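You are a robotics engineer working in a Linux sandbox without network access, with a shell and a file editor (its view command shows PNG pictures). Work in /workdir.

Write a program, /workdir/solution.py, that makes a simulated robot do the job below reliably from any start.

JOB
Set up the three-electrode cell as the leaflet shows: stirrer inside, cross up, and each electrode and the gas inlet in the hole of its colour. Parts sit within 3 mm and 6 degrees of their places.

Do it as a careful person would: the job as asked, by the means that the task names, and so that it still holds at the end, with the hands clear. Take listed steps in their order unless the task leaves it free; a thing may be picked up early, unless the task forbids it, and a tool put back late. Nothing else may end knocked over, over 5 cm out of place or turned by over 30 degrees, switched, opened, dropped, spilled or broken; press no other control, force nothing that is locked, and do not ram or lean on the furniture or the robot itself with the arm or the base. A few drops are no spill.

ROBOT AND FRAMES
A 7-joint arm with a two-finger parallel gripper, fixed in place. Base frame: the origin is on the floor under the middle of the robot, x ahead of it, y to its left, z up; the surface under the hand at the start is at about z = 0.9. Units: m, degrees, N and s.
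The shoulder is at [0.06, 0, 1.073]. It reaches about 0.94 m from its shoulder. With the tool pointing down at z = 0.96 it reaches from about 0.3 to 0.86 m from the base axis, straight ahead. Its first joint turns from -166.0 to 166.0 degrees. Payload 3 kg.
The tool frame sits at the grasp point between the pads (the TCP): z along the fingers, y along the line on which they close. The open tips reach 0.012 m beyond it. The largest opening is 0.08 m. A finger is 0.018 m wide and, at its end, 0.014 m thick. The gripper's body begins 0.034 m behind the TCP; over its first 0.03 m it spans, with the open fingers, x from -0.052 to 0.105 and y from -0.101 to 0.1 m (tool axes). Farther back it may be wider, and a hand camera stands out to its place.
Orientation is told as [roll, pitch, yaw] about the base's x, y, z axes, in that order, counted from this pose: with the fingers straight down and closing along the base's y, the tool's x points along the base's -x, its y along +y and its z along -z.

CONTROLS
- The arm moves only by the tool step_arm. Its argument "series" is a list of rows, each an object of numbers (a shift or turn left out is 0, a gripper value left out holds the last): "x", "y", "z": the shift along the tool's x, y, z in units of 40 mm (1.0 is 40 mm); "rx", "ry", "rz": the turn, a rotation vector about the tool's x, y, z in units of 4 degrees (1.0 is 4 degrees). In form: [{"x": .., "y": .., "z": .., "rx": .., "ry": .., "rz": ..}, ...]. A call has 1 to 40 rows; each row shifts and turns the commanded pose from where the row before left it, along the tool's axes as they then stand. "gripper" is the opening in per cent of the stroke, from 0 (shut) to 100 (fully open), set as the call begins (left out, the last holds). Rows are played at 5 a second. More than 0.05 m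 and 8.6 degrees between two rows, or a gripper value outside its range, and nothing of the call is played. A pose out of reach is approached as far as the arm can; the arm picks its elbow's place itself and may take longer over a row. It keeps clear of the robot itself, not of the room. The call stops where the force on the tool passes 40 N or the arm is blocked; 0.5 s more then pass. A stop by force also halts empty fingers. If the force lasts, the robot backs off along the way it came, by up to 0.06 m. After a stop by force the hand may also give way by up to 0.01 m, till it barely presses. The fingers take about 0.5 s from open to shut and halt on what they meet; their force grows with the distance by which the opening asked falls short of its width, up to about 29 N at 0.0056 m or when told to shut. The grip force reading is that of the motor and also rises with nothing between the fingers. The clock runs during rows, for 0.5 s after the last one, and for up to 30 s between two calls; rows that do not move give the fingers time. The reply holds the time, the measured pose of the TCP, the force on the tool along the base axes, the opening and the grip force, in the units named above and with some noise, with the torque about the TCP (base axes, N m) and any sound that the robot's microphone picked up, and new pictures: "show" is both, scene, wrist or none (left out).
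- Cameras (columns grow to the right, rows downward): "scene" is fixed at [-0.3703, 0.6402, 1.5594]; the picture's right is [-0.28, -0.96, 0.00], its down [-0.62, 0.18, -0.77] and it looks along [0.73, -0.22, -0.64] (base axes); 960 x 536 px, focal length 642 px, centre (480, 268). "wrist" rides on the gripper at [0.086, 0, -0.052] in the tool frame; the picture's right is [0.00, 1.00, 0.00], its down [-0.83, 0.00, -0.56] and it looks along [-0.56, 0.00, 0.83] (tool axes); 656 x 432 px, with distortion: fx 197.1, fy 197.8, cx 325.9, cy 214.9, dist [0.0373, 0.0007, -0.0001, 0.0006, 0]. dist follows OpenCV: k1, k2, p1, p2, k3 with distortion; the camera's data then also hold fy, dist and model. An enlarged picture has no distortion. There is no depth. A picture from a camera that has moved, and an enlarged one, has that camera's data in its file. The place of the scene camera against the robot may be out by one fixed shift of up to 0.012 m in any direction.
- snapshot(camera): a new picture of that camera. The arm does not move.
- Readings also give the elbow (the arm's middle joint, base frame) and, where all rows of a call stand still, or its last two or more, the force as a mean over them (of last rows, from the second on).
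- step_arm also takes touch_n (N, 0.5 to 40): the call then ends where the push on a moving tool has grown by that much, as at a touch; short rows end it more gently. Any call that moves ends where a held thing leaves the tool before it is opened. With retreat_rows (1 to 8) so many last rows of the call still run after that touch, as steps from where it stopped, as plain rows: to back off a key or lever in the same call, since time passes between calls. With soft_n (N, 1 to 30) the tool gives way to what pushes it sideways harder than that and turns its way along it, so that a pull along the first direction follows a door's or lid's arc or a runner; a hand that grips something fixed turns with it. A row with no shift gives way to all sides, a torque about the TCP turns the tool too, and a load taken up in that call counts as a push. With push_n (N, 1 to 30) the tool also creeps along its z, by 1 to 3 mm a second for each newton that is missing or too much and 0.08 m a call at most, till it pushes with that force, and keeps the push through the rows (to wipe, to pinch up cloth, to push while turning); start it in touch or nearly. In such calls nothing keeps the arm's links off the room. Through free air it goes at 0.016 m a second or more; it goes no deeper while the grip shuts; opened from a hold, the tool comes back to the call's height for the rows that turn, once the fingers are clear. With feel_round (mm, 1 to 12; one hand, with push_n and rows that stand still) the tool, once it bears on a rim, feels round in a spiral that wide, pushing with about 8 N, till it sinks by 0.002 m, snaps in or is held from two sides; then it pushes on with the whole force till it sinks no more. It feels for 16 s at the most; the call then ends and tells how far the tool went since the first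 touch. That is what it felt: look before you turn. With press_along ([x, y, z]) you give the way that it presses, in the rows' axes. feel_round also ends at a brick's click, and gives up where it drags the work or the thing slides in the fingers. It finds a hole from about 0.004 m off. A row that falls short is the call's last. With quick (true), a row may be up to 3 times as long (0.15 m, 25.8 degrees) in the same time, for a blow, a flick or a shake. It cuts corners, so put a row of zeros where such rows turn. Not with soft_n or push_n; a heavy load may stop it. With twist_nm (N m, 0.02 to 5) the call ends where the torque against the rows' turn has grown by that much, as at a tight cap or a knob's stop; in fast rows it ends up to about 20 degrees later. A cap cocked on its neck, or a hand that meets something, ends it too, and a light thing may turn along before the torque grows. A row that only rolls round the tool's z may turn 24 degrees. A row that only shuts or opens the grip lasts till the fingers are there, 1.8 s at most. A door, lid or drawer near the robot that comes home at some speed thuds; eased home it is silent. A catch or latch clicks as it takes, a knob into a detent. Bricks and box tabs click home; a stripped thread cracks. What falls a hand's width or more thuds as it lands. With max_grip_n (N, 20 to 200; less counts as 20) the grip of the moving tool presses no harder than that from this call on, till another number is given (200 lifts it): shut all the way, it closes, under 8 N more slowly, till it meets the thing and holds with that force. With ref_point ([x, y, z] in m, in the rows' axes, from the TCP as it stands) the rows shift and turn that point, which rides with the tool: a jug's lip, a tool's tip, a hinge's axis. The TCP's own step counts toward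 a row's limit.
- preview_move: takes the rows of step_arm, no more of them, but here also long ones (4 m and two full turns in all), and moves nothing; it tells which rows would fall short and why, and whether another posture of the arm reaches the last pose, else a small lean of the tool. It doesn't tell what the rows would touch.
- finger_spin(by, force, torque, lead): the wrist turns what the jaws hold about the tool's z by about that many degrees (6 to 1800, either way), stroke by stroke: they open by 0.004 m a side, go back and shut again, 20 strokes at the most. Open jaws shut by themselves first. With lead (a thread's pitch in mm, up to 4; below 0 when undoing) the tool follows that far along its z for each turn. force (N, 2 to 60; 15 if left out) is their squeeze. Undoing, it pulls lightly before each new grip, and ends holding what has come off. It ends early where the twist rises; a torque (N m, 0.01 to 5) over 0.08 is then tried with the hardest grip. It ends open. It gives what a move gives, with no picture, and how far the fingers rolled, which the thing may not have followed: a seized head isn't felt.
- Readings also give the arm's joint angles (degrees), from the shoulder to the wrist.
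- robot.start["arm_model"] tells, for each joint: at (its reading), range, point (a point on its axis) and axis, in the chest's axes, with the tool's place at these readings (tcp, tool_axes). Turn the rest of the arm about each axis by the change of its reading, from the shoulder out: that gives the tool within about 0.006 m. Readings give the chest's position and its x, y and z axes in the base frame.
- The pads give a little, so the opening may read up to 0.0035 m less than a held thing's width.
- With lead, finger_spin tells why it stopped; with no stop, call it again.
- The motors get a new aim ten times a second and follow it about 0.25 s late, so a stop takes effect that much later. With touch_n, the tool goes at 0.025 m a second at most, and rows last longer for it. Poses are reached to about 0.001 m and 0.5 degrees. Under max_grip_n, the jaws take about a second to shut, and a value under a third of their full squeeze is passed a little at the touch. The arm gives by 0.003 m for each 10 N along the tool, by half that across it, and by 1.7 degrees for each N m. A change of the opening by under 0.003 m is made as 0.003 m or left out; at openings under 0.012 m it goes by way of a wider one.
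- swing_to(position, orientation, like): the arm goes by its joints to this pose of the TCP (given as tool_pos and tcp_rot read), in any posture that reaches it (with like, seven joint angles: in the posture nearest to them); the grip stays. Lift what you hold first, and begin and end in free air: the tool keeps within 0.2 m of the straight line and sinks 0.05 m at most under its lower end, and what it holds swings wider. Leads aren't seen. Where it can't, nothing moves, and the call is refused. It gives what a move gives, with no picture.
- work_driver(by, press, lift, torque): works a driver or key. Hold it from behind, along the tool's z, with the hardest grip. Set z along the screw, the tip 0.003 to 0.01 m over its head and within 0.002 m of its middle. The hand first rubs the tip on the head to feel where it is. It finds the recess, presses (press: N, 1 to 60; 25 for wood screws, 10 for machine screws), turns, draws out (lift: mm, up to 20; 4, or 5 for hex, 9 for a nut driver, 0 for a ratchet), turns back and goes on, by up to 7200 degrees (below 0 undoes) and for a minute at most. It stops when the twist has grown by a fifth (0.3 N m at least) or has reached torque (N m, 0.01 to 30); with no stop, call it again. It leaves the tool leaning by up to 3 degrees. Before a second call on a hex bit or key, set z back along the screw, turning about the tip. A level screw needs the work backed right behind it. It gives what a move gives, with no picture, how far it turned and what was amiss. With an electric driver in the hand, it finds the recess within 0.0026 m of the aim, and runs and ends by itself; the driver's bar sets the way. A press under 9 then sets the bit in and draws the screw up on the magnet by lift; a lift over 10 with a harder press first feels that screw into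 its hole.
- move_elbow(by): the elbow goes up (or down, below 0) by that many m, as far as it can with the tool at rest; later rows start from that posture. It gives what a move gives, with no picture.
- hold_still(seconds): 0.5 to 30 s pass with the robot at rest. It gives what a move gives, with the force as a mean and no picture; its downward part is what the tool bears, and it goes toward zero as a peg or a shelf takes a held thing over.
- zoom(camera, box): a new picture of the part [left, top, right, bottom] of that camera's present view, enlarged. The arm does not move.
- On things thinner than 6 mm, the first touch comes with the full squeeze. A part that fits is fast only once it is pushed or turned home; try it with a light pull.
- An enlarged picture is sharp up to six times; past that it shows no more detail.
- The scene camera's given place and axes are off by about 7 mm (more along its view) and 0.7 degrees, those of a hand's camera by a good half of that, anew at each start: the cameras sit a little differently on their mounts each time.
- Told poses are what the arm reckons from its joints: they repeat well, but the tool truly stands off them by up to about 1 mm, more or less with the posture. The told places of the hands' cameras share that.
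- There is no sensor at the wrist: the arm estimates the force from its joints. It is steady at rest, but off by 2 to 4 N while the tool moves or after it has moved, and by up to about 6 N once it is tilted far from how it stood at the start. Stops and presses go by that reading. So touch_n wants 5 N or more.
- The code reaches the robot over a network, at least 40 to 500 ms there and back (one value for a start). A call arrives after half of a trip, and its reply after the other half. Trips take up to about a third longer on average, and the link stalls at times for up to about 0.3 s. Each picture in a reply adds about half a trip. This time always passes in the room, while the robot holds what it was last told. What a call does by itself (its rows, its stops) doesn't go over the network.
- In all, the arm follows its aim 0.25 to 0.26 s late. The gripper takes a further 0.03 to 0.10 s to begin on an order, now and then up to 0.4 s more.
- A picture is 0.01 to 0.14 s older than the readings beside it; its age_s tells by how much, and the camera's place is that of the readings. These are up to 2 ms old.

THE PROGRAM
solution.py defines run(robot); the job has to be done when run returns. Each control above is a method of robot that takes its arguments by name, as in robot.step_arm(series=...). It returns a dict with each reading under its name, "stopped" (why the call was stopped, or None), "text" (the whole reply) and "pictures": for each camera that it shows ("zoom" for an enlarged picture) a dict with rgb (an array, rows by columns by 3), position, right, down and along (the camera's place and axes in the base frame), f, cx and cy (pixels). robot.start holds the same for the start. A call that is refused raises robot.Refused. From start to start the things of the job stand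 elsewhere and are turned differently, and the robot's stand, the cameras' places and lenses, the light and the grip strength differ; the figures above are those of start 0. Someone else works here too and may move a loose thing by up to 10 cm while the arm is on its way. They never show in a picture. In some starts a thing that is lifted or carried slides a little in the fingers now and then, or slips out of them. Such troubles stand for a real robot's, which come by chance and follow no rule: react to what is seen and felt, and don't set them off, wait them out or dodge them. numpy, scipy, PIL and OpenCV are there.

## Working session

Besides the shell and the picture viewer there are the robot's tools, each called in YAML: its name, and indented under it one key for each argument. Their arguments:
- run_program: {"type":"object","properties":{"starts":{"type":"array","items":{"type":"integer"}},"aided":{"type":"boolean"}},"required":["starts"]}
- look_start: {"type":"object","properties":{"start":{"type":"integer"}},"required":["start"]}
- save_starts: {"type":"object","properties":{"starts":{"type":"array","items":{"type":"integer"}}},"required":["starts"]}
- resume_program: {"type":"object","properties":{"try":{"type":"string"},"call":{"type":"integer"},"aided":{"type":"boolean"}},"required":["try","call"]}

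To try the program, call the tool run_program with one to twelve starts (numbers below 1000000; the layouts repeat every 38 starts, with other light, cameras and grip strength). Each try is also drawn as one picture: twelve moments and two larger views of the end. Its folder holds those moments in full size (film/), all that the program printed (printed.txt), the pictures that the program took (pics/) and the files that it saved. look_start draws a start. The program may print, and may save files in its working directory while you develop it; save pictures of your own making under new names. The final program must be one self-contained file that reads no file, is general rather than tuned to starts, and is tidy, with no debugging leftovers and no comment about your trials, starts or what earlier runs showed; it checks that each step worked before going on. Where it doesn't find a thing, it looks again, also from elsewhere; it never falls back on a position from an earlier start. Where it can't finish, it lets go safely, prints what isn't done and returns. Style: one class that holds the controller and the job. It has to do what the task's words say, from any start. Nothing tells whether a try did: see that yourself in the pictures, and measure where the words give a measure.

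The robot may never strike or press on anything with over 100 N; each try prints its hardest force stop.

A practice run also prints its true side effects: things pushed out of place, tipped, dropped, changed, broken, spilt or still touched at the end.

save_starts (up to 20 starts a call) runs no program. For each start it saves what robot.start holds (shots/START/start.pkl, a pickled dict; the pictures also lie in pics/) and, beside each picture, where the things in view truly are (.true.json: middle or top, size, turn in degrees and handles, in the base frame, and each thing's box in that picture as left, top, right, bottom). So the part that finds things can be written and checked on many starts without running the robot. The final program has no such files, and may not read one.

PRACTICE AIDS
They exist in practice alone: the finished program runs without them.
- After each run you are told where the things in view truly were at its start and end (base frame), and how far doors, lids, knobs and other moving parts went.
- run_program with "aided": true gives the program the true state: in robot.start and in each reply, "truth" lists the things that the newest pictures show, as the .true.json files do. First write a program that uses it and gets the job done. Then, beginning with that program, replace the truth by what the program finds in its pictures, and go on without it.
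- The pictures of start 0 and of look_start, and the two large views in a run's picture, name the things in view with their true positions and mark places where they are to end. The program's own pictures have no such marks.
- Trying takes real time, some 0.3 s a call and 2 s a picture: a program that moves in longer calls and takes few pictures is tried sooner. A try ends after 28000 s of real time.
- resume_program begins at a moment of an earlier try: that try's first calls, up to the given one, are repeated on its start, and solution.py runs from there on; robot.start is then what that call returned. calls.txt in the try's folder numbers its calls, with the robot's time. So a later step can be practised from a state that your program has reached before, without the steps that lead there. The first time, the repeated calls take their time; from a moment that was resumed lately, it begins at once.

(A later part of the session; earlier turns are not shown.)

```bash
cd /workdir/dev; sed -n 248,410p e_job.py; diff old/src_e/e_job.py e_job.py
```

```text
                        finger = apply(inv(place) @ pose @ grip, (self.finger + (0, gap / 2, 0)) * (1, side, 1))
                        rooms.append(26.4 - norm(finger[:, :2], axis=1).max())
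                    if min(*rooms, 15) - abs(lead) / 10 > best_room:
                        best, best_room = grip, min(*rooms, 15) - abs(lead) / 10
            if best_room > 4:
                break
        return best

    def strokes(self, name, pose):
        """Ways to move a part with a finger tip, as (spot, shift, merit).

        One that rolls is best drawn along its axis from on top, else it is pushed from beside it.
        """
        middle, (_, _, radius, _, _, high) = middle_of(name, pose), SOLIDS[name][0]
        if not is_lying(pose):
            return [(middle + (0, 0, high / 2 - 1.5), length * heading(angle), 0)
                    for length in (45, 80) for angle in range(0, 360, 30) if name in ("stirrer", "lid")]
        tops = [middle + (0, 0, radius - 1.5)] + [apply(pose, (0, 0, -36))] * (name in HOLES)
        draws = [(top, length * heading(bearing(pose[:3, 2]) + turn), 100 - abs(turn))
                 for top in tops for turn in (0, -12, 12) for length in (55, 95, -55, -95)]
        floor = self.floor_under(name, pose) + 3.5
        low, top = min(solid[4] for solid in SOLIDS[name]), max(solid[5] for solid in SOLIDS[name])
        spots = apply(pose, [(0, 0, top + 14), (0, 0, low - 14),
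                             (0, radius + 16, high / 2), (0, -radius - 16, high / 2)])
        return draws + [(np.array([*spot[:2], floor]), length * heading(bearing(middle - spot) + turn), 0)
                        for spot in spots for turn in (0, -35, 35) for length in (55, 95)]

    def choose_stroke(self, name, pose):
        """For a part that can't be gripped where it is: a touch, its opening and a freer place; or None."""
        points, options = apply(pose, self.thing_points(name)), []
        for spot, shift, merit in self.strokes(name, pose):
            way = [points + share * shift for share in (0, 0.3, 0.6, 1)]
            first, *later = (min(self.distances(moved, (name,)).min(), self.off_rest(moved)) for moved in way)
            outward = norm((pose[:3, 3] + shift - SHOULDER)[:2])
            if min(later) > min(first, 3) and self.distances(spot[None] + (0, 0, 8), (name,))[0] > 6:
                merit = merit * (later[-1] > 12) + min(later[-1], 100) - max(outward - 780, 520 - outward, 0)
                options.append((merit, spot, shifted(pose, shift)))
        for _, spot, place in sorted(options, key=lambda option: -option[0])[:16]:
            touch = self.choose_touch(name, pose, spot, place, 80)
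            if touch is not None:
                return touch, 80, place
        return None

    def choose_hold(self, name):
        """How to take hold of a part: a grip and its opening, and the place to draw it to if it is only a touch."""
        grip = self.choose_grip(name, self.poses[name])
        return (*grip[:2], None) if grip else self.choose_stroke(name, self.poses[name])

    def free_spots(self):
        """Bare spots of the bench among the things on it, with room and within easy reach; the best first."""
        spots = np.array([(*(SHOULDER + radius * heading(azimuth))[:2], self.bench)
                          for radius in range(440, 761, 40) for azimuth in range(-160, 160, 4)])
        inside = self.within_work(spots)
        seen, dark = np.zeros((2, len(spots)), bool)
        cells = tuple(np.int32((spots[:, 1::-1] + 1000) / 4).T)
        for view in self.overview:
            rgb, shown = self.top_view(view, self.bench, (0, 0), 1000, 4.0)
            seen |= shown[cells]
            dark |= cv2.dilate(np.uint8(shown & (rgb.mean(2) < 0.68)), np.ones((21, 21), np.uint8))[cells] > 0
        merit = (np.minimum(self.distances(spots + (0, 0, 20)), 130) + np.minimum(inside, 0) / 3
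                 - norm(spots - self.tool[:3, 3], axis=1) / 15 + 100 * (seen & ~dark))
        return [spots[k] for k in np.argsort(-merit) if inside[k] > -120][:16]

    def resting_places(self):
        """Places to set the held part down, from which it is a grip nearer to its own; the best first.

        The stirrer falls back onto its foot from a lean of up to 50 degrees.
        """
        name, spots = self.held, self.free_spots()
        attitudes = [np.eye(4)] * (name not in HOLES)
        if name in HOLES or lean_of(self.picked_from) > 45:
            closing = bearing(inv(self.in_hand)[:3, 1])
            leans = (25, 40, 50, 90, 120) if name == "stirrer" else (90,)
            attitudes += [frame(turn=(0, lean, 0)) @ frame(yaw=side - closing) for lean in leans for side in (90, -90)]
        for attitude, spot in itertools.product(attitudes, spots):
            attitude = shifted(attitude, (0, 0, -apply(attitude, self.thing_points(name))[:, 2].min()))
            turns = [frame(spot, yaw) @ attitude for yaw in range(0, 360, 30)]
            for _, place in self.placings(name, self.in_hand, turns)[:4]:
                choice = self.choose_grip(name, frame(spot) if 1 < lean_of(place) < 60 else place)
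                if choice and (choice[2] or is_lying(place) and lean_of(choice[0]) + lean_of(place) > 214):
                    yield place

    # ------------------------------------------------------------------ the steps

    def hover_over(self, name, aside):
        """Goes to where the fingers point at a part, or aside of there; returns the choice of hold.

        A part that seems to offer no hold is only looked at from a new side, as its pose may be off.
        """
        choice = self.choose_hold(name)
        if choice is None:
            if not self.go_to_see(middle_of(name, self.poses[name]), 170, apart=60):
                self.forget(name)
                raise RuntimeError(f"there is no room to look at the {TITLES[name]}")
            return None
        hover = self.poses[name] @ choice[0] @ frame((0, 0, -HOVER))
        inward = -heading(bearing(hover[:3, 3] - SHOULDER))
        stops = [shifted(hover @ frame((0, side, -back)), inward * pull)
                 for pull in (0, 50) for back in (20, 60) for side in (75, -75)] * aside
        self.travel(max(filter(self.in_reach, stops), key=lambda tool: min(self.room(tool, 80), 25), default=hover))
        return choice

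    def measure(self, name):
        """Measures a part from two places and ends above it; returns the choice of hold."""
        views, sightings = [], []
        for aside, margin in ((True, 25), (False, 8)):
            choice = self.hover_over(name, aside)
            if aside:
                self.set_gap(80)
            views.append(self.close_view(name, self.poses[name], margin))
            sightings.append(self.follow(name, views[-1:], margin + 10))
            if sightings[-1] is None:
                self.poses[name], choice = self.measure_tumbled(name), None
                break
            self.poses[name] = sightings[-1]
        else:
            self.poses[name] = self.triangulate(name, sightings, views)
        if choice is None or self.poses[name][:3, 2] @ sightings[0][:3, 2] < 0.99:
            choice = self.hover_over(name, False)
        if choice is None:
            raise RuntimeError(f"there is no room to grip the {TITLES[name]}")
        return choice

    def measure_tumbled(self, name):
        """The pose of a part that does not show as it should, if it is the stirrer and has tumbled there."""
        old, views = self.poses[name], []
        for slant in (30, 15, 40) if name == "stirrer" and name in self.handled else ():
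            if self.go_to_see(middle_of(name, old), 160, slant, apart=70):
                views.append(self.close_view(name, old, 25))
        pose = self.match_tumbled(views, old[:3, 3]) if len(views) > 1 else None
        if pose is None:
            self.forget(name)
            raise RuntimeError(f"the {TITLES[name]} is not where it was")
        return pose

    def forget(self, name):
        """Drops a sighting that came to nothing, so that the next search passes over that place."""
        self.phantoms = self.phantoms[-3:] + [(name, middle_of(name, self.poses.pop(name)))]

    def triangulate(self, name, sightings, views):
        """The pose of a part that agrees with its sightings in two views."""
        points = [middle_of(name, sighting) for sighting in sightings]
        rays = [(point - self.eye(view)) / norm(point - self.eye(view)) for point, view in zip(points, views)]
        lengths = np.linalg.lstsq(np.c_[rays[0], -rays[1]], points[1] - points[0], rcond=None)[0]
        pose = shifted(sightings[1], rays[1] * np.clip(lengths[1], -15, 15))
        axis = np.cross(*(np.cross(ray, sighting[:3, 2]) for ray, sighting in zip(rays, sightings)))
        if name in HOLES and is_lying(pose) and norm(axis) > 0.12:
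            rise = np.degrees(np.arcsin(axis[2] / norm(axis))) * np.sign(axis @ pose[:3, 2])
            yaw = bearing(axis * (axis @ pose[:3, 2]))
            pose = frame(middle_of(name, pose), yaw) @ frame(turn=(0, 90 - rise, 0)) @ frame((0, 0, -12))
        if name == "stirrer":
            pose = pose @ frame(yaw=90 * round(turn_of(inv(pose) @ sightings[0])[2] / 90))
            pose = self.fit(name, pose, views, (3, 3, 3, 8, 8, 5), 2)[0]
            pose = pose if is_leaning(name, pose) else tipped(name, pose, 0, 0)
        tilt = {"lid": 8, "glass": 0.5, "stirrer": 0.5}.get(name, 4 if is_lying(pose) else 1.5)
        turn = 5 * (name in ("lid", "stirrer") or is_lying(pose))
        shape = shape_of(name, pose)
        pose = self.fit(shape, pose, views, (3, 3, 3, tilt, tilt, turn), 2)[0]
        if min(self.share(view, shape, pose, self.mount, 0.6) for view in views) < 0.65 * LEAST_SHARE[name]:
            raise RuntimeError(f"two views of the {TITLES[name]} do not agree")
        return pose

    def draw(self, pose, touch, place):
237c237
<         nears = [() if is_lying(pose) else near] + [near] * 6
---
>         nears = [near if self.distances(spot[None], set(self.poses) - {name})[0] < 2 else ()] + [near] * 6
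257c257,260
<         """Ways to move a part with a finger tip, as (spot, shift): from its top, or from beside one that rolls."""
---
>         """Ways to move a part with a finger tip, as (spot, shift, merit).
> 
>         One that rolls is best drawn along its axis from on top, else it is pushed from beside it.
>         """
260c263
<             return [(middle + (0, 0, high / 2 - 1.5), length * heading(angle))
---
>             return [(middle + (0, 0, high / 2 - 1.5), length * heading(angle), 0)
261a265,267
>         tops = [middle + (0, 0, radius - 1.5)] + [apply(pose, (0, 0, -36))] * (name in HOLES)
>         draws = [(top, length * heading(bearing(pose[:3, 2]) + turn), 100 - abs(turn))
>                  for top in tops for turn in (0, -12, 12) for length in (55, 95, -55, -95)]
266,267c272,273
<         return [(np.array([*spot[:2], floor]), length * heading(bearing(middle - spot) + turn))
<                 for spot in spots for turn in (0, -35, 35) for length in (55, 95)]
---
>         return draws + [(np.array([*spot[:2], floor]), length * heading(bearing(middle - spot) + turn), 0)
>                         for spot in spots for turn in (0, -35, 35) for length in (55, 95)]
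272c278
<         for spot, shift in self.strokes(name, pose):
---
>         for spot, shift, merit in self.strokes(name, pose):
277c283
<                 merit = min(later[-1], 100) - max(outward - 780, 520 - outward, 0)
---
>                 merit = merit * (later[-1] > 12) + min(later[-1], 100) - max(outward - 780, 520 - outward, 0)
279c285
<         for _, spot, place in sorted(options, key=lambda option: -option[0])[:10]:
---
>         for _, spot, place in sorted(options, key=lambda option: -option[0])[:16]:
420a427,428
>             if self.squeeze < 12:
>                 self.set_gap(width - 4.4)
```

```bash
cd /workdir/dev; cat a_head.py b_init.py d_move.py
```

```text
"""Sets up the three-electrode cell as the leaflet shows.

Lengths are in mm and angles in degrees; a pose is a 4 x 4 matrix. Every thing is found and measured
with the wrist camera, by fitting the outlines of its known shape to the edges in the pictures.
"""
import itertools

import cv2
import numpy as np
from numpy.linalg import inv, norm
from scipy.ndimage import gaussian_filter1d, uniform_filter1d
from scipy.optimize import minimize
from scipy.spatial.transform import Rotation

BENCH_Z = 900.0
WRIST_REACH = 714.0
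SHOULDER = np.array([60.0, 0.0, 1073.0])
FINGERS_DOWN = np.diag([-1.0, 1.0, -1.0, 1.0])

# Frames: the stand's lies under the middle of its ring with y towards the rod, the lid's under its
# plug with y towards the tab, an electrode's under its cap, the leaflet's in its printed face.
PLATE_TOP, GLASS_FLOOR, LID_SEAT, LID_TOP = 30.0, 4.0, 83.0, 19.0
HOLDER_TOP, LID_REST_TOP, LID_REST_SIZE = 60.0, 6.0, (84.0, 150.0)
HOLES = {"yellow": (12, 12), "blue": (-12, 12), "red": (12, -12), "green": (-12, -12)}
STEPS = {"glass": "stand", "stirrer": "glass", "lid": "stirrer", **dict.fromkeys(HOLES, "lid")}
TITLES = {"stand": "stand", "glass": "glass", "stirrer": "stirrer", "lid": "lid", "yellow": "gas inlet",
          "blue": "reference electrode", "red": "counter electrode", "green": "working electrode"}

# Solids as (half width, half depth, corner radius, y of the middle, lowest z, highest z).
ELECTRODE = ((0, 0, 6, 0, 0, 24), (0, 0, 2.5, 0, 24, 34), (0, 0, 3, 0, -46, 0))
SOLIDS = {
    "stand": ((62, 65, 0, 7, 0, 28), (0, 0, 35.2, 0, 28, 44), (0, 0, 4, 50, 28, 114)),
    "glass": ((0, 0, 29, 0, 0, 60),),
    "stirrer": ((0, 0, 11, 0, 0, 13),),
    "lid": ((0, 0, 29.5, 0, 0, 19), (8.5, 15, 0, 44, 7, 19)),
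    "holder": ((88, 34, 0, 0, 0, 10), (84, 17, 0, 0, 0, 60)),
    "leaflet": ((214, 156, 0, 152, -200, 5),),
    **{colour: ELECTRODE for colour in HOLES},
}

# Brightness of the leaflet's face in squares of 20 mm, from its top row down.
LEAFLET_LEAN = 62.0
LEAFLET_PRINT = (
    "878887777878899999999", "899987899778998789988", "999988999889987889888",
    "999899977998778998799", "985689966886666897699", "955538766675665786668",
    "843368655775776665568", "998798987886666788788", "788887888889999877778",
    "998898988989769844546", "998899966988557833535", "997788866885443634535",
    "966568655573334734535", "865578655688757833335", "887788877778888777777",
)

# For each kind of outline, the mix of red, green and blue that is higher on its left side.
MIXES = {
    "light": (1 / 3, 1 / 3, 1 / 3), "dark": (-1 / 3, -1 / 3, -1 / 3),
    "either": (1 / 3, 1 / 3, 1 / 3), "line": (1 / 3, 1 / 3, 1 / 3),
    "red": (1, -0.5, -0.5), "green": (-0.7, 1, -0.3), "blue": (-0.7, -0.3, 1), "yellow": (0.6, 0.4, -1),
}
HUES = {"red": 0, "yellow": 46, "green": 135, "blue": 220}

# The share of a thing's outlines that has to lie on edges for it to count as seen.
LEAST_SHARE = {"stand": 0.5, "glass": 0.42, "stirrer": 0.6, "lid": 0.5, **dict.fromkeys(HOLES, 0.5)}

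# Places to look for the stand from, as (angle aside, distance from the shoulder).
LOOKOUTS = ((0, 400), (0, 330), (25, 370), (-25, 370), (55, 400), (-55, 400))

# Where a thing may be, as (height over the bench, lying): first as it is laid out, then after a fall.
LEVELS = {
    "stand": ((0, False),),
    "glass": ((0, False), (PLATE_TOP, False), (0, True), (PLATE_TOP, True)),
    "stirrer": ((0, False), (PLATE_TOP + GLASS_FLOOR, False), (PLATE_TOP, False)),
    "lid": ((0, False), (LID_SEAT, False), (PLATE_TOP, False)),
    **dict.fromkeys(HOLES, ((HOLDER_TOP, False), (LID_SEAT + LID_TOP, False), (0, True), (PLATE_TOP, True),
                            (HOLDER_TOP, True))),
}

# How a fallen stirrer may lie, as (lean, spin): cross up, on its rim, on its rim and two ribs, or cross down.
TUMBLES = ((0, 0), *((90, spin) for spin in range(0, 90, 15)), (120, 45), (180, 0))

# For each part: height of the finger tips in its frame, its width between the pads, the opening
# before the grip, the opening that lets it go, and how far above its place it first meets anything.
GRIPS = {
    "glass": (38.0, 57.4, 80, 72, 15),
    "stirrer": (9.3, 15.4, 30, 19.4, 32),
    "lid": (8.5, 58.4, 80, 70, 25),
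    **{colour: (4.0, 11.2, 30, 20, 46) for colour in HOLES},
}
# How far the fingers may slant from a part's axis when they take it, and when they put it in its place.
SLANTS = {"glass": (52, 54), "stirrer": (45, 8), "lid": (45, 33), **dict.fromkeys(HOLES, (52, 57))}
# The point of a part that first meets its seat, where that is not the middle of its foot.
LEADS = {"lid": (0, 50, 7), **dict.fromkeys(HOLES, (0, 0, -46))}
HOVERS = {"glass": 95.0, "stirrer": 65.0, "lid": 48.0}
STIRRER_FALL = 29.5
HOVER = 70.0
TOUCH_N = 7.0
TRIES = 16


def frame(place=(0, 0, 0), yaw=0.0, turn=(0, 0, 0)):
    """The pose at a place, turned by yaw about z and then by the rotation vector turn."""
    pose = np.eye(4)
    spin = Rotation.from_rotvec([turn, (0, 0, yaw)], degrees=True).as_matrix()
    pose[:3, :3], pose[:3, 3] = spin[0] @ spin[1], place
    return pose


def apply(pose, points):
    return np.asarray(points, float) @ pose[:3, :3].T + pose[:3, 3]


def shifted(pose, shift):
    return frame(shift) @ pose


def turn_of(pose):
    return Rotation.from_matrix(pose[:3, :3]).as_rotvec(degrees=True)


def bearing(vector):
    return float(np.degrees(np.arctan2(vector[1], vector[0])))


def heading(angle):
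    return np.array([np.cos(np.radians(angle)), np.sin(np.radians(angle)), 0.0])


def lean_of(pose):
    return float(np.degrees(np.arccos(np.clip(pose[2, 2], -1, 1))))


def middle_of(name, pose):
    return apply(pose, (0, 0, SOLIDS[name][0][5] / 2))


def is_lying(pose):
    return 45 < lean_of(pose) < 150


def is_leaning(name, pose):
    return name == "stirrer" and lean_of(pose) > 12


def is_tumbled(name, pose):
    return name == "stirrer" and lean_of(pose) > 45


def half_height(name, pose):
    _, _, radius, _, _, high = SOLIDS[name][0]
    return radius if is_lying(pose) else high / 2


def laid(name, place, yaw, lean=90.0, spin=0.0):
    """The pose of a part that lies with its middle over a place and its top leaning towards yaw."""
    attitude = frame(yaw=yaw) @ frame(turn=(0, lean, 0)) @ frame((0, 0, -SOLIDS[name][0][5] / 2), spin)
    return shifted(attitude, np.add(place, (0, 0, half_height(name, attitude))))


def tipped(name, pose, lean, way):
    """An upright part at the yaw of a pose, tipped by lean about the middle of its top."""
    top = np.array([0, 0, SOLIDS[name][0][5]])
    return frame(apply(pose, top), bearing(pose[:3, 0]), lean * heading(way)) @ frame(-top)


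def shape_of(name, pose):
    return "lying " + name if name in ("glass", *HOLES) and is_lying(pose) else name


def arc(radius, z, first=0.0, last=360.0, middle=(0, 0), count=48):
    angles = np.radians(first + (last - first) * (np.arange(count) + 0.5) / count)
    return np.c_[radius * np.cos(angles), radius * np.sin(angles), 0 * angles] + (*middle, z)


def line(start, end, count=16):
    return np.linspace(np.array(start, float), np.array(end, float), count)


def skin(x, y, z, pitch):
    """Points all over the surface of the box with these ranges."""
    ticks = [np.linspace(low, high, int(np.ceil((high - low) / pitch)) + 1) for low, high in (x, y, z)]
    points = np.stack(np.meshgrid(*ticks), axis=-1).reshape(-1, 3)
    return points[((points == points.min(0)) | (points == points.max(0))).any(1)]


class CellBuilder:
    """The controller of the arm and the job of setting up the cell."""

    def __init__(self, robot):
        self.robot = robot
        self.tool, self.gap, self.squeeze = np.eye(4), 80.0, 0.0
        self.read(robot.start)
        self.lens = robot.start["pictures"]["wrist"]
        camera = np.eye(4)
        axes = np.column_stack([self.lens[axis] for axis in ("right", "down", "along")])
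        camera[:3, :3] = Rotation.from_matrix(axes).as_matrix()
        camera[:3, 3] = 1000 * np.array(self.lens["position"])
        self.mount = inv(self.tool) @ camera
        self.finger = np.concatenate([skin((-9, 9), (0, 14), (-6, 12), 4.5),
                                      skin((-10, 10), (3, 20), (-15, -8), 7),
                                      skin((-10.5, 10.5), (3, 27), (-34, -20), 7)])
        self.body = np.concatenate([skin((-22, 22), (-101, 101), (-50, -34), 9),
                                    skin((-32, 32), (-103, 103), (-100, -58), 22),
                                    skin((-52, -28), (-20, 20), (-83, -46), 12),
                                    skin((75, 111), (-14, 14), (-82, -46), 10),
                                    *(arc(radius, z, count=20) for radius, z in
                                      ((90, -115), (90, -150), (50, -200), (50, -250), (50, -295)))])
        self.white = None
        self.bench, self.rest = BENCH_Z, None
        self.calibrated, self.lookouts = False, itertools.cycle(LOOKOUTS)
        self.poses, self.slots, self.feet, self.overview, self.phantoms, self.done = {}, {}, [], [], [], []
        self.held, self.held_width, self.in_hand, self.sight_error = None, 0.0, np.eye(4), np.eye(4)
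        self.picked_from, self.handled = np.eye(4), set()

    # ------------------------------------------------------------------ room and reach

    def hand_points(self, gap):
        """Points all over the fingers and the body of the hand, in the tool's frame."""
        finger = self.finger + (0, gap / 2, 0)
        return np.concatenate([finger, finger * (1, -1, 1), self.body])

    @staticmethod
    def thing_points(name):
        """Points all over a thing, in its own frame."""
        points = []
        for wide, deep, radius, middle, low, high in SOLIDS[name]:
            points.append(skin((-wide, wide), (middle - deep, middle + deep), (low, high), 6) if wide else
                          np.concatenate([arc(radius, z, count=int(6 + radius)) for z in
                                          np.linspace(low, high, 2 + int((high - low) / 10))]))
        return np.concatenate(points)

    def distances(self, points, skip=()):
        """How far each point is from the known things."""
        least = np.full(len(points), np.inf)
        for name, pose in self.poses.items():
            if name not in skip:
                x, y, z = apply(inv(pose), points).T
                for wide, deep, radius, middle, low, high in SOLIDS[name]:
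                    side = np.hypot(np.maximum(abs(x) - wide, 0), np.maximum(abs(y - middle) - deep, 0)) - radius
                    level = np.maximum(low - z, z - high)
                    least = np.minimum(least, np.hypot(np.maximum(side, 0), np.maximum(level, 0)))
        return least

    def within_work(self, points):
        """How far each point lies inside the patch of bench on which the things were found; below 0 outside it."""
        hull = cv2.convexHull(np.float32(self.feet))
        return np.array([cv2.pointPolygonTest(hull, tuple(point[:2]), True) for point in points])

    def off_rest(self, points):
        """The least distance from the lid's rest of those points that are too low to pass over it."""
        if self.rest is None:
            return np.inf
        pose, size = self.rest
        low = apply(inv(pose), points[points[:, 2] < self.bench + LID_REST_TOP - 1.5])[:, :2]
        return norm(np.maximum(np.abs(low) - size / 2, 0), axis=1).min(initial=np.inf)

    @staticmethod
    def wrist(tool):
        """Where the arm's wrist joint stands for a pose of the tool."""
        flange = tool[:3, 3] - 207 * tool[:3, 2]
        outward = heading(bearing(flange - SHOULDER))
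        outward -= tool[:3, 2] * (outward @ tool[:3, 2])
        return flange - 88 * outward / norm(outward)

    def room(self, tool, gap, near=(), load=None):
        """The least distance of the hand, the wrist and any load (points) from the known things.

        The fingers are free to come close to the things that are named as near.
        """
        fingers, body = np.split(apply(tool, self.hand_points(gap)), [2 * len(self.finger)])
        fingers = fingers if load is None else np.concatenate([fingers, apply(tool, load)])
        wrist = self.wrist(tool)
        forearm = wrist + np.outer((0, 0.15, 0.3), SHOULDER + (0, 0, 250) - wrist)
        distances = self.distances(np.concatenate([body, forearm]))
        return min(distances[:-3].min(), distances[-3:].min() - 75, self.distances(fingers, near).min(),
                   body[:, 2].min() - self.bench - 5, wrist[2] - self.bench - 68)

    @staticmethod
    def posture(tool):
        """The tool's yaw, as the wrist counts it, and its tilt (a rotation vector) in the yawed axes."""
        axis = np.cross((0, 0, -1), tool[:3, 2])
        tilt = axis * np.degrees(np.arccos(np.clip(-tool[2, 2], -1, 1))) / max(norm(axis), 1e-9)
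        azimuth = bearing(tool[:3, 3] - SHOULDER)
        yaw = bearing(-(frame(turn=-tilt) @ tool)[:3, 0])
        return azimuth + (yaw - azimuth + 134) % 360 - 134, apply(frame(yaw=-yaw), tilt)

    def roll(self, tool):
        """The yaw of the hand against the arm: at 0 the camera is on the robot's side."""
        return self.posture(tool)[0] - bearing(tool[:3, 3] - SHOULDER)

    def in_reach(self, tool):
        return (260 < norm(self.wrist(tool) - SHOULDER) < WRIST_REACH and norm(tool[:2, 3] - SHOULDER[:2]) > 280
                and -86 < self.roll(tool) < 187)

    def between(self, start, end, pace, turn=7.0):
        """Poses from after start up to end, no more than pace and turn apart."""
        (yaw_a, tilt_a), (yaw_b, tilt_b) = self.posture(start), self.posture(end)
        way = end[:3, 3] - start[:3, 3]
        count = int(max(norm(way) / pace, (abs(yaw_b - yaw_a) + norm(tilt_b - tilt_a)) / turn)) + 1
        return [frame(start[:3, 3] + way * share, yaw_a + (yaw_b - yaw_a) * share)
                @ frame(turn=tilt_a + (tilt_b - tilt_a) * share) @ FINGERS_DOWN
                for share in np.arange(1, count + 1) / count]

    def route(self, goal):
        """Corners of the lowest way to a goal that stays in reach and keeps well clear of things.

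        A load is carried low for as long as it can be, with room below it to slide in the fingers.
        """
        load, low_end = None, self.tool
        if self.held:
            points = apply(self.in_hand, self.thing_points(self.held))
            load = np.concatenate([points, points - 12 * self.tool[2, :3]])
            level = self.between(self.tool, shifted(goal, (0, 0, min(self.tool[2, 3] - goal[2, 3], 0))), 30)
            for tool in level:
                if (not self.in_reach(tool) or self.room(tool, self.gap, load=load) <= 25
                        or norm((tool - goal)[:2, 3]) <= 80):
                    break
                low_end = tool

        def raised(tool, z, back):
            inward = -heading(bearing(tool[:3, 3] - SHOULDER))
            tool = shifted(tool, inward * back + (0, 0, max(z - tool[2, 3], 0)))
            for _ in range(25):
                if norm(self.wrist(tool) - SHOULDER) > WRIST_REACH:
                    tool = shifted(tool, inward * 10)
            return tool

        ends = [(tool[:2, 3], self.room(tool, self.gap, load=load) - 1.5) for tool in (self.tool, goal)]
        reach = max(norm(self.wrist(self.tool) - SHOULDER), WRIST_REACH) + 2
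        best, best_slack = None, -12.0
        for z, back in itertools.product((0, 1010, 1050, 1090, 1130, 1180, 1250), (0, 70)):
            corners = [low_end, raised(low_end, z, back), raised(goal, z, back), goal]
            slack = np.inf
            for start, end in zip([self.tool, *corners], corners):
                for tool in self.between(start, end, 12, 6):
                    if slack > best_slack:
                        room = self.room(tool, self.gap, load=load)
                        wanted = min(20, *(least + norm(tool[:2, 3] - place) / 4 for place, least in ends))
                        slack = min(slack, room - wanted if room > min(wanted, 1.0) else -np.inf,
                                    reach - norm(self.wrist(tool) - SHOULDER))
            if slack >= 0:
                return corners
            if slack > best_slack:
                best, best_slack = corners, slack
        if best is None:
            raise RuntimeError("no clear way for the arm")
        return best

    # ------------------------------------------------------------------ moving

    def read(self, reply):
        """Takes the tool's pose, the opening and the grip force from a reply."""
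        self.tool = np.eye(4)
        self.tool[:3, :3] = Rotation.from_euler("xyz", reply["tcp_rot"], degrees=True).as_matrix()
        self.tool[:3, 3] = 1000 * np.array(reply["tool_pos"])
        self.tool = self.tool @ FINGERS_DOWN
        self.gap, self.squeeze = 1000 * reply["grip_width"], reply["finger_force"]
        return reply

    def rows(self, path):
        """The rows that take the tool along a path of poses."""
        rows = []
        for start, end in zip([self.tool, *path], path):
            step = inv(start) @ end
            values = (*(step[:3, 3] / 40), *(turn_of(step) / 4))
            rows.append(dict(zip(("x", "y", "z", "rx", "ry", "rz"), map(float, values))))
        return rows

    def play(self, rows, **options):
        """Plays rows; returns whether the arm was stopped. Raises if a held thing has left the hand."""
        for first in range(0, len(rows), 40):
            reply = self.read(self.robot.step_arm(series=rows[first:first + 40], **options))
            if self.held and (self.gap < self.held_width - 3 or self.squeeze < 2):
                name, self.held = self.held, None
                raise RuntimeError(f"the {TITLES[name]} slipped out of the fingers")
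            if reply["stopped"]:
                return True
        return False

    def glide(self, corners, pace, **options):
        """Moves in straight lines through the corners; returns whether the arm was stopped."""
        path = []
        for start, end in zip([self.tool, *corners], corners):
            if norm(end - start) > 1e-6:
                path += self.between(start, end, pace) + [end]
        return self.play(self.rows(path or corners), **options)

    def travel(self, goal):
        """Goes to a goal by a clear way."""
        stopped = self.glide(self.route(goal), 30 if self.held else 42)
        if stopped or norm(self.tool[:3, 3] - goal[:3, 3]) > 8:
            raise RuntimeError("the arm did not get where it was sent")

    def feel(self, goal, stages, paces, lead=(0, 0, 0)):
        """Shifts the tool towards a goal, up to a touch; returns whether it touched.

        It stops at each of the stages (shifts from the goal) to work off its error, which it
        counts at the leading point of the tool frame.
        """
        for stage, pace in zip(stages, paces):
            way = apply(goal, lead) + stage - apply(self.tool, lead)
            if self.glide([shifted(self.tool, way)], pace, touch_n=TOUCH_N):
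                return True
        return False

    def set_gap(self, gap):
        self.play([{"z": 0.0}] * 4, gripper=float(gap / 0.8))

    def withdraw(self, by):
        """Goes straight up, or back along the fingers where that is out of reach."""
        up = shifted(self.tool, (0, 0, by))
        self.glide([up if self.in_reach(up) else self.tool @ frame((0, 0, -by))], 12)
```

```bash
cd /workdir/dev; cat z_debug.py off.py x15.py mkresume.py x6.py; ls ../runs | tail -20; ls ../runs/079_start637 | head
```

```text
# ---- development only
import pickle, time, traceback, builtins
NAMES={'stand':'cell stand','glass':'glass cell','stirrer':'stirrer disc','lid':'cell lid','yellow':'gas inlet','blue':'reference electrode','red':'counter electrode','green':'working electrode','leaflet':'electrode cell leaflet','holder':'electrode holder'}
def true_pose(name,truth):
    t=truth[NAMES[name]]; c=np.array(t['centre'])*1000; z=t['foot_top_z'][0]*1000
    off={'stand':-7,'lid':-14.5,'leaflet':-96.5}.get(name,0)
    return frame((c[0],c[1],z+(46 if name in HOLES else 0)),t['yaw'])@frame((0,off,0))
def err(name,P,T,digits=1):
    if P is None: return 'None'
    name=name.split()[-1]
    if NAMES[name] not in T: return '?'
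    Q=true_pose(name,T); per=90 if name=='stirrer' else 360
    e=(P[:3,3]-Q[:3,3]); a=(bearing(P[:3,0])-bearing(Q[:3,0])+per/2)%per-per/2
    return ' '.join(f'{x:.{digits}f}' for x in e)+(f' a{a:.1f}' if name in('stand','lid','stirrer','leaflet') else '')+(f' lean {lean_of(P):.1f}/{T[NAMES[name]]["tilt"]}' if name!='leaflet' else '')
LOG=[]
def log(*a):
    LOG.append(' '.join(str(x) for x in a))
_seen=[]
def print(*a):
    log('PRINT',*a); t=' '.join(map(str,a))
    if not t.startswith('in hand') and t not in _seen[-2:]: builtins.print(t)
    _seen.append(t)
class Spy:
    def __init__(s,r): s.r=r; s.start=r.start; s.Refused=r.Refused; s.n=0; s.truth={t['name']:t for t in r.start.get('truth',[])}; s.t=0; s.cur=None; s.since={}; s.seen={}; s.last=r.start
    def __getattr__(s,k):
        f=getattr(s.r,k)
        def g(**kw):
            s.n+=1; r=f(**kw); s.last=r; s.t=r.get('t',s.t)
            for t in r.get('truth',[]):
                o=s.truth.get(t['name'])
                if o and t['name']!=NAMES.get(s.cur) and norm(np.subtract(o['centre'],t['centre']))>0.004 and s.seen.get(t['name'],99)>=s.since.get(t['name'],0): print('MOVED',t['name'],f't{s.seen.get(t["name"],0):.0f}-{s.t:.0f} cur',s.cur,(1000*np.subtract(t['centre'],o['centre'])).round(),t['yaw']-o['yaw'],t['tilt'])
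                s.truth[t['name']]=t; s.seen[t['name']]=s.t
            if k=='step_arm':
                extra=[l for l in r['text'].split('\n') if l and not l.startswith(('t:','tool_pos','tcp_rot','force','ft_','grip_w','finger_f','joint','elbow','chest'))]
                log(f'  #{s.n} t{r["t"]:.0f} rows {len(kw["series"])}',{a:b for a,b in kw.items() if a!='series'} or '',np.round(np.array(r['tool_pos'])*1000,1),r['tcp_rot'],'F',r['force'],'w',r['grip_width'],r['finger_force'],' | '.join(extra)[:260])
            return r
        return g
class Debug(CellBuilder):
    views=[]; depth=0; fits=[]
    def develop(s,shot):
        v=super().develop(shot); v['n']=s.robot.n
        s.views.append(dict(n=s.robot.n,shot={k:x for k,x in shot.items() if k!='rgb'},tool=s.tool.copy(),gap=s.gap,truth=dict(s.robot.truth),mount=s.mount.copy(),held=s.held,in_hand=s.in_hand,poses=dict(s.poses),white=s.white,bench=s.bench))
        return v
    def glide(s,corners,pace,**o):
        r=super().glide(corners,pace,**o); e=inv(s.tool)@corners[-1]; LOG[-1]+=f' err {e[:3,3].round(1)} {turn_of(e).round(1)}'; return r
    def fit(s,name,pose,views,*a,**k):
        r=super().fit(name,pose,views,*a,**k)
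        if not s.depth and not (name=="stand" and len(views)>2 and r[1]<0.3):
            log('fit',name,[v['n'] for v in views],f'share {r[1]:.2f} moved',(r[0]-pose)[:3,3].round(1),'ERR',err(name,r[0],s.robot.truth))
            s.fits.append((name,[v['n'] for v in views],r[0],r[2],r[1]))
        return r
    def best_fit(s,name,cands):
        s.depth+=1; r=super().best_fit(name,cands); s.depth-=1; ns=sorted({v['n'] for v,_ in cands})
        log('spot',name,ns,len(cands),'ERR',err(name,r,s.robot.truth))
        if r is not None and len(ns)==1: s.fits.append((name,ns,r,s.mount,0))
        return r
    def see_in_hand(s):
        s.depth+=1
        try: r=super().see_in_hand()
        finally: s.depth-=1
        b=s.sight_error@s.in_hand; nm='held '+s.held if s.held in HOLES else s.held
        if s.held=='stirrer': log('stirrer prior ERR',err(s.held,s.tool@s.in_hand,s.robot.truth)); return r
        s.fits.append((nm,[s.robot.n],s.tool@r,s.mount,0))
        log('see',s.held,s.robot.n,(middle_of(s.held,r)-middle_of(s.held,b)).round(1),turn_of(r@inv(b)).round(1),'prior ERR',err(s.held,s.tool@s.in_hand,s.robot.truth)); return r
    def hover_over(s,name,aside):
        r=super().hover_over(name,aside)
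        if r is None: return r
        t=s.poses[name]@r[0]
        if not aside: log('grip',name,'r',round(norm(t[:2,3]-SHOULDER[:2])),'roll',round(s.roll(t)),'slant',round(180-lean_of(r[0])),r[1],r[2] is None,'room',round(s.room(t,r[1],(name,'holder')),1))
        return r
    def put_down(s):
        print('relay',s.held); return super().put_down()
    def insert(s,place):
        r=super().insert(place)
        if not r: print('not in',s.held)
        return r
    def play(s,rows,**o):
        if 'feel_round' in o: print('feel',s.held)
        return super().play(rows,**o)
    def find_leaflet(s,*a):
        r=super().find_leaflet(*a); log('leaflet',r,err('leaflet',s.poses.get('leaflet'),s.robot.truth)); return r
    def calibrate(s):
        m=s.mount.copy(); super().calibrate(); d=inv(m)@s.mount; log('mount',d[:3,3].round(1),turn_of(d).round(2),'bench',round(s.bench,2))
    def measure_in_hand(s,*a,**k):
        b=s.in_hand.copy(); r=super().measure_in_hand(*a,**k); (print if norm((s.in_hand-b)[:3:2,3])>0 else lambda *a:0)('in hand',s.held,s.in_hand[:3,3].round(1),'change',(s.in_hand-b)[:3,3].round(1),turn_of(s.in_hand@inv(b)).round(1)); return r
    def draw(s,pose,press,place):
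        print('draw',s.robot.cur,(place-pose)[:2,3].round(1),turn_of(inv(place)@pose)[2].round(),'slant',round(180-lean_of(pose@press))); return super().draw(pose,press,place)
    def install(s,name):
        log('=====',name); s.robot.since[NAMES.get(s.robot.cur)]=s.robot.t+.1; s.robot.cur=name; return super().install(name)
def run(robot):
    spy=Spy(robot); c=Debug(spy); t=time.process_time()
    try: c.run()
    except Exception: print(traceback.format_exc()[-700:])
    if c.calibrated: c.picture()
    print('cpu',round(time.process_time()-t),'t',round(spy.t),'calls',spy.n)
    open('log.txt','w').write('\n'.join(LOG)+'\n'); pickle.dump((c.views,c.fits),open('views.pkl','wb'))
import sys,types,time,os; sys.path.insert(0,'/workdir/dev')
import numpy as np, cv2, pickle, glob, json
os.system('cd /workdir/dev; cat a_head.py b_init.py d_move.py c_see.py e_job.py > core.py')
exec(compile(open('/workdir/dev/core.py').read(),'/workdir/dev/core.py','exec'))
_d=open('/workdir/dev/z_debug.py').read(); exec(_d[:_d.index('LOG=[]')])
from mont import mont
_rb=types.SimpleNamespace(start=pickle.load(open('/workdir/shots/0/start.pkl','rb')))
class Run:
    def __init__(s,run):
        s.dir=f'/workdir/runs/{run}'; s.meta,s.fits=pickle.load(open(s.dir+'/views.pkl','rb')); s.meta={m['n']:m for m in s.meta}
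        s.c=CellBuilder(_rb); last=list(s.meta.values())[-1]; s.c.mount=last['mount']; s.c.white=last['white']; s.c.bench=last['bench']; s.cache={}
        s.files=dict(zip(s.meta,sorted(glob.glob(s.dir+'/pics/*_zoom.png'),key=lambda f:int(f.split('/')[-1].split('_')[0]))[-len(s.meta):]))
        s.told=list(s.meta.values())[0]['mount']
    def view(s,n):
        m=s.meta[n]; c=s.c; c.tool=m['tool']; c.gap=m['gap']; c.poses=dict(m['poses']); c.held=m['held']; c.in_hand=m['in_hand']
        v=c.develop(dict(m['shot'],rgb=cv2.imread(s.files[n])[:,:,::-1])); v['n']=n; v['truth']=m['truth']; v['meta']=m
        return v
def overlay(c,v,name,pose,zoom=1,text=''):
    im=np.clip(v['rgb']*190,0,255).astype(np.uint8)[:,:,::-1].copy()
    im=cv2.resize(im,None,fx=zoom,fy=zoom,interpolation=cv2.INTER_CUBIC)
    if pose is not None:
        m,w=c.edges(v,name,pose,c.mount,1.6); uv=c.project(v,apply(pose,m[:,:3]))
        for u,a in zip(uv,m):
            ok=abs(a[7])<max(0.8,w/5) and a[8]
            cv2.circle(im,tuple((((u+.5)*zoom-.5)*16).astype(int).tolist()),20,(0,255,0) if ok else (255,0,255),-1,cv2.LINE_AA,4)
    cv2.putText(im,f"{v.get('n','')} {text}",(4,20),0,0.7,(0,0,255),2)
    return im

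ST={'mount': [[0.005539803910445209, -0.825174594696735, -0.5648505986893464, 88.36873319303851], [0.9999822138162847, 0.00581953388687744, 0.0013057857489370377, -0.6520979079960867], [0.002209665973955741, -0.5648477859498245, 0.8251921570663802, -47.72271557702118], [0.0, 0.0, 0.0, 1.0]], 'white': [193.24957275390625, 197.0060577392578, 195.4001007080078], 'bench': np.float64(900.1726923881222), 'poses': {'leaflet': [[0.6975091775472209, 0.33641198364119623, -0.6326989208936549, 452.60628660319003], [-0.7165758489074271, 0.32746072364059525, -0.6158640493123285, 691.6374244244189], [0.0, 0.8829475928589271, 0.46947156278589103, 900.1726923881222], [0.0, 0.0, 0.0, 1.0]], 'stand': [[0.19448262173118405, -0.9809059638133337, 0.0, 429.0067810540911], [0.9809059638133336, 0.19448262173118408, 0.0, 524.3485812866171], [0.0, 0.0, 0.9999999999999993, 900.1726923881222], [0.0, 0.0, 0.0, 1.0]], 'holder': [[0.9910200284604478, 0.13371351162187556, 0.0, 593.3445094498026], [-0.13371351162187556, 0.9910200284604478, 0.0, 366.9411089999198], [0.0, 0.0, 1.0, 900.1726923881222], [0.0, 0.0, 0.0, 1.0]], 'glass': [[0.19448262173118408, -0.9809059638133336, 0.0, 429.00678105409105], [0.9809059638133333, 0.1944826217311842, 0.0, 524.3485812866171], [0.0, 0.0, 0.9999999999999996, 930.1726923881217], [0.0, 0.0, 0.0, 1.0]], 'stirrer': [[0.19448262173118408, -0.9809059638133337, 0.0, 429.0067810540911], [0.9809059638133335, 0.19448262173118416, 0.0, 524.3485812866172], [0.0, 0.0, 0.9999999999999996, 934.1726923881217], [0.0, 0.0, 0.0, 1.0]], 'lid': [[0.19397245482278738, -0.9810059810371266, -0.0013971182507713756, 428.85876839205855], [0.9810063586886499, 0.19397373363238865, -0.000845501713030547, 523.5756904252528], [0.0011004464808881786, -0.0012065778450132774, 0.9999986665928337, 983.8358835276498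], [0.0, 0.0, 0.0, 1.0]], 'yellow': [[0.19645478055120758, -0.980512565552985, -0.0007924590084461185, 418.76114802290425], [0.9805120333144562, 0.19645561133087794, -0.0011598716141243694, 537.4234512256794], [0.0012929517110361111, -0.000549153270269484, 0.999999013352792, 1002.5796639236835], [0.0, 0.0, 0.0, 1.0]], 'blue': [[0.19446318718694813, -0.980909542675848, -0.000733427946732243, 415.01220498165384], [0.9809094095558663, 0.19446373346533444, -0.0007659056631871736, 513.3778466914902], [0.0008939093105591388, -0.0005704859178329854, 0.9999994377358223, 1002.6140642159745], [0.0, 0.0, 0.0, 1.0]], 'red': [[0.19397245482278738, -0.9810059810371266, -0.0013971182507713756, 442.93196437561284], [0.9810063586886499, 0.19397373363238865, -0.000845501713030547, 533.0040173933803], [0.0011004464808881786, -0.0012065778450132774, 0.9999986665928337, 1002.8635424848245], [0.0, 0.0, 0.0, 1.0]]}, 'feet': [[452.60628660319003, 691.6374244244189], [429.5250658462375, 523.4827622534318], [155.4917513748498, 569.6543875151609], [161.81813277726476, 777.9462406585143], [614.1535836766011, 363.0808212314931], [534.3367857237554, 374.00132557689824], [653.6666890786122, 357.55746265137753], [574.0621599299734, 368.5517664006111], [593.7750935791976, 365.81062601692906], [265.1534671339524, 674.7583905093715]], 'slot': [574.0621599299734, 368.5517664006111, 960.1726923881222]}
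def run(robot):
    spy=Spy(robot); s0=dict(robot.start); s0['pictures']=dict(robot.snapshot(camera='wrist')['pictures']); spy.start=s0
    c=Debug(spy); t=time.process_time()
    c.mount=np.array(ST['mount']); c.white=np.float32(ST['white']); c.bench=ST['bench']; c.poses={k:np.array(p) for k,p in ST['poses'].items()}
    c.feet=[np.array(f) for f in ST['feet']]; c.calibrated=True; c.done=['glass', 'stirrer', 'lid', 'yellow', 'blue', 'red']; c.handled=set(['glass', 'stirrer', 'lid', 'yellow', 'blue', 'red', 'green'])
    if 'green' in HOLES: c.slots['green']=frame(ST['slot'])
    try: c.do_steps(['green'])
    except Exception: print(traceback.format_exc()[-700:])
    c.picture(); print('done',c.done[-1],'cpu',round(time.process_time()-t),'t',round(spy.t),'calls',spy.n)
    open('log.txt','w').write('\n'.join(LOG)+'\n'); pickle.dump((c.views,c.fits),open('views.pkl','wb'))
# usage: mkresume.py DEBUGRUN FIRST_STEP  -> x15.py, a hook that takes the state of that run at that step
import sys,pickle,numpy as np
run,step=sys.argv[1:3]; order=['glass','stirrer','lid','yellow','blue','red','green']
v,_=pickle.load(open(f'/workdir/runs/{run}/views.pkl','rb'))
first=next(m for m in v if len(m['poses'])>=9); m=[m for m in v if m['held']==step][0]
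done=order[:order.index(step)]
st=dict(mount=m['mount'].tolist(),white=m['white'].tolist(),bench=m['bench'],poses={k:p.tolist() for k,p in m['poses'].items()},feet=[p[:2,3].tolist() for p in first['poses'].values()],slot=first['poses'][step][:3,3].tolist())
open('x15.py','w').write(f'''
ST={st!r}
def run(robot):
    spy=Spy(robot); s0=dict(robot.start); s0['pictures']=dict(robot.snapshot(camera='wrist')['pictures']); spy.start=s0
    c=Debug(spy); t=time.process_time()
    c.mount=np.array(ST['mount']); c.white=np.float32(ST['white']); c.bench=ST['bench']; c.poses={{k:np.array(p) for k,p in ST['poses'].items()}}
    c.feet=[np.array(f) for f in ST['feet']]; c.calibrated=True; c.done={done!r}; c.handled=set({done+[step]!r})
    if {step!r} in HOLES: c.slots[{step!r}]=frame(ST['slot'])
    try: c.do_steps([{step!r}])
    except Exception: print(traceback.format_exc()[-700:])
    c.picture(); print('done',c.done[-1],'cpu',round(time.process_time()-t),'t',round(spy.t),'calls',spy.n)
    open('log.txt','w').write('\\n'.join(LOG)+'\\n'); pickle.dump((c.views,c.fits),open('views.pkl','wb'))
''')
# electrodes let go on the way
rng=np.random.default_rng(int(time.time()*1000)%100000); todo=set(HOLES); _t=Debug.travel
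def travel(s,goal):
    if s.held in todo:
        name=s.held; todo.discard(name)
        path=[]; corners=s.route(goal)
        for a,b in zip([s.tool,*corners],corners):
            if norm(b-a)>1e-6: path+=s.between(a,b,30)+[b]
        rows=s.rows(path); k=min(int(rng.integers(3,7)),len(rows)-2)
        if k: s.play(rows[:k])
        s.read(s.robot.step_arm(series=rows[k:k+3],gripper=30.)); s.held=None; s.read(s.robot.hold_still(seconds=3.)); s.robot.pending=name
        raise RuntimeError(f'test drop {name} {k}')
    return _t(s,goal)
Debug.travel=travel
_s=Debug.survey
def survey(s,needed):
    try: return _s(s,needed)
    finally:
        if getattr(s.robot,'pending',None)==needed:
            T=s.robot.truth[NAMES[needed]]; s.robot.pending=None; P=s.poses.get(needed); H=inv(s.poses['holder'])
            print('fell',apply(H,1000*np.array(T['centre'])).round(),T['tilt'],'seen',None if P is None else (apply(H@P,(0,0,-7)).round(),round(lean_of(P))))
Debug.survey=survey; Spy.pending=None
074_start1057
074_start1058
074_start1059
075_start626
075_start627
075_start628
075_start629
075_start630
075_start633
075_start635
075_start637
075_start639
075_start640
075_start641
075_start642
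076_start629
076_start637
077_start629
078_start629
079_start637
calls.txt
film
film.png
log.txt
pics
printed.txt
solution.py
views.pkl
```

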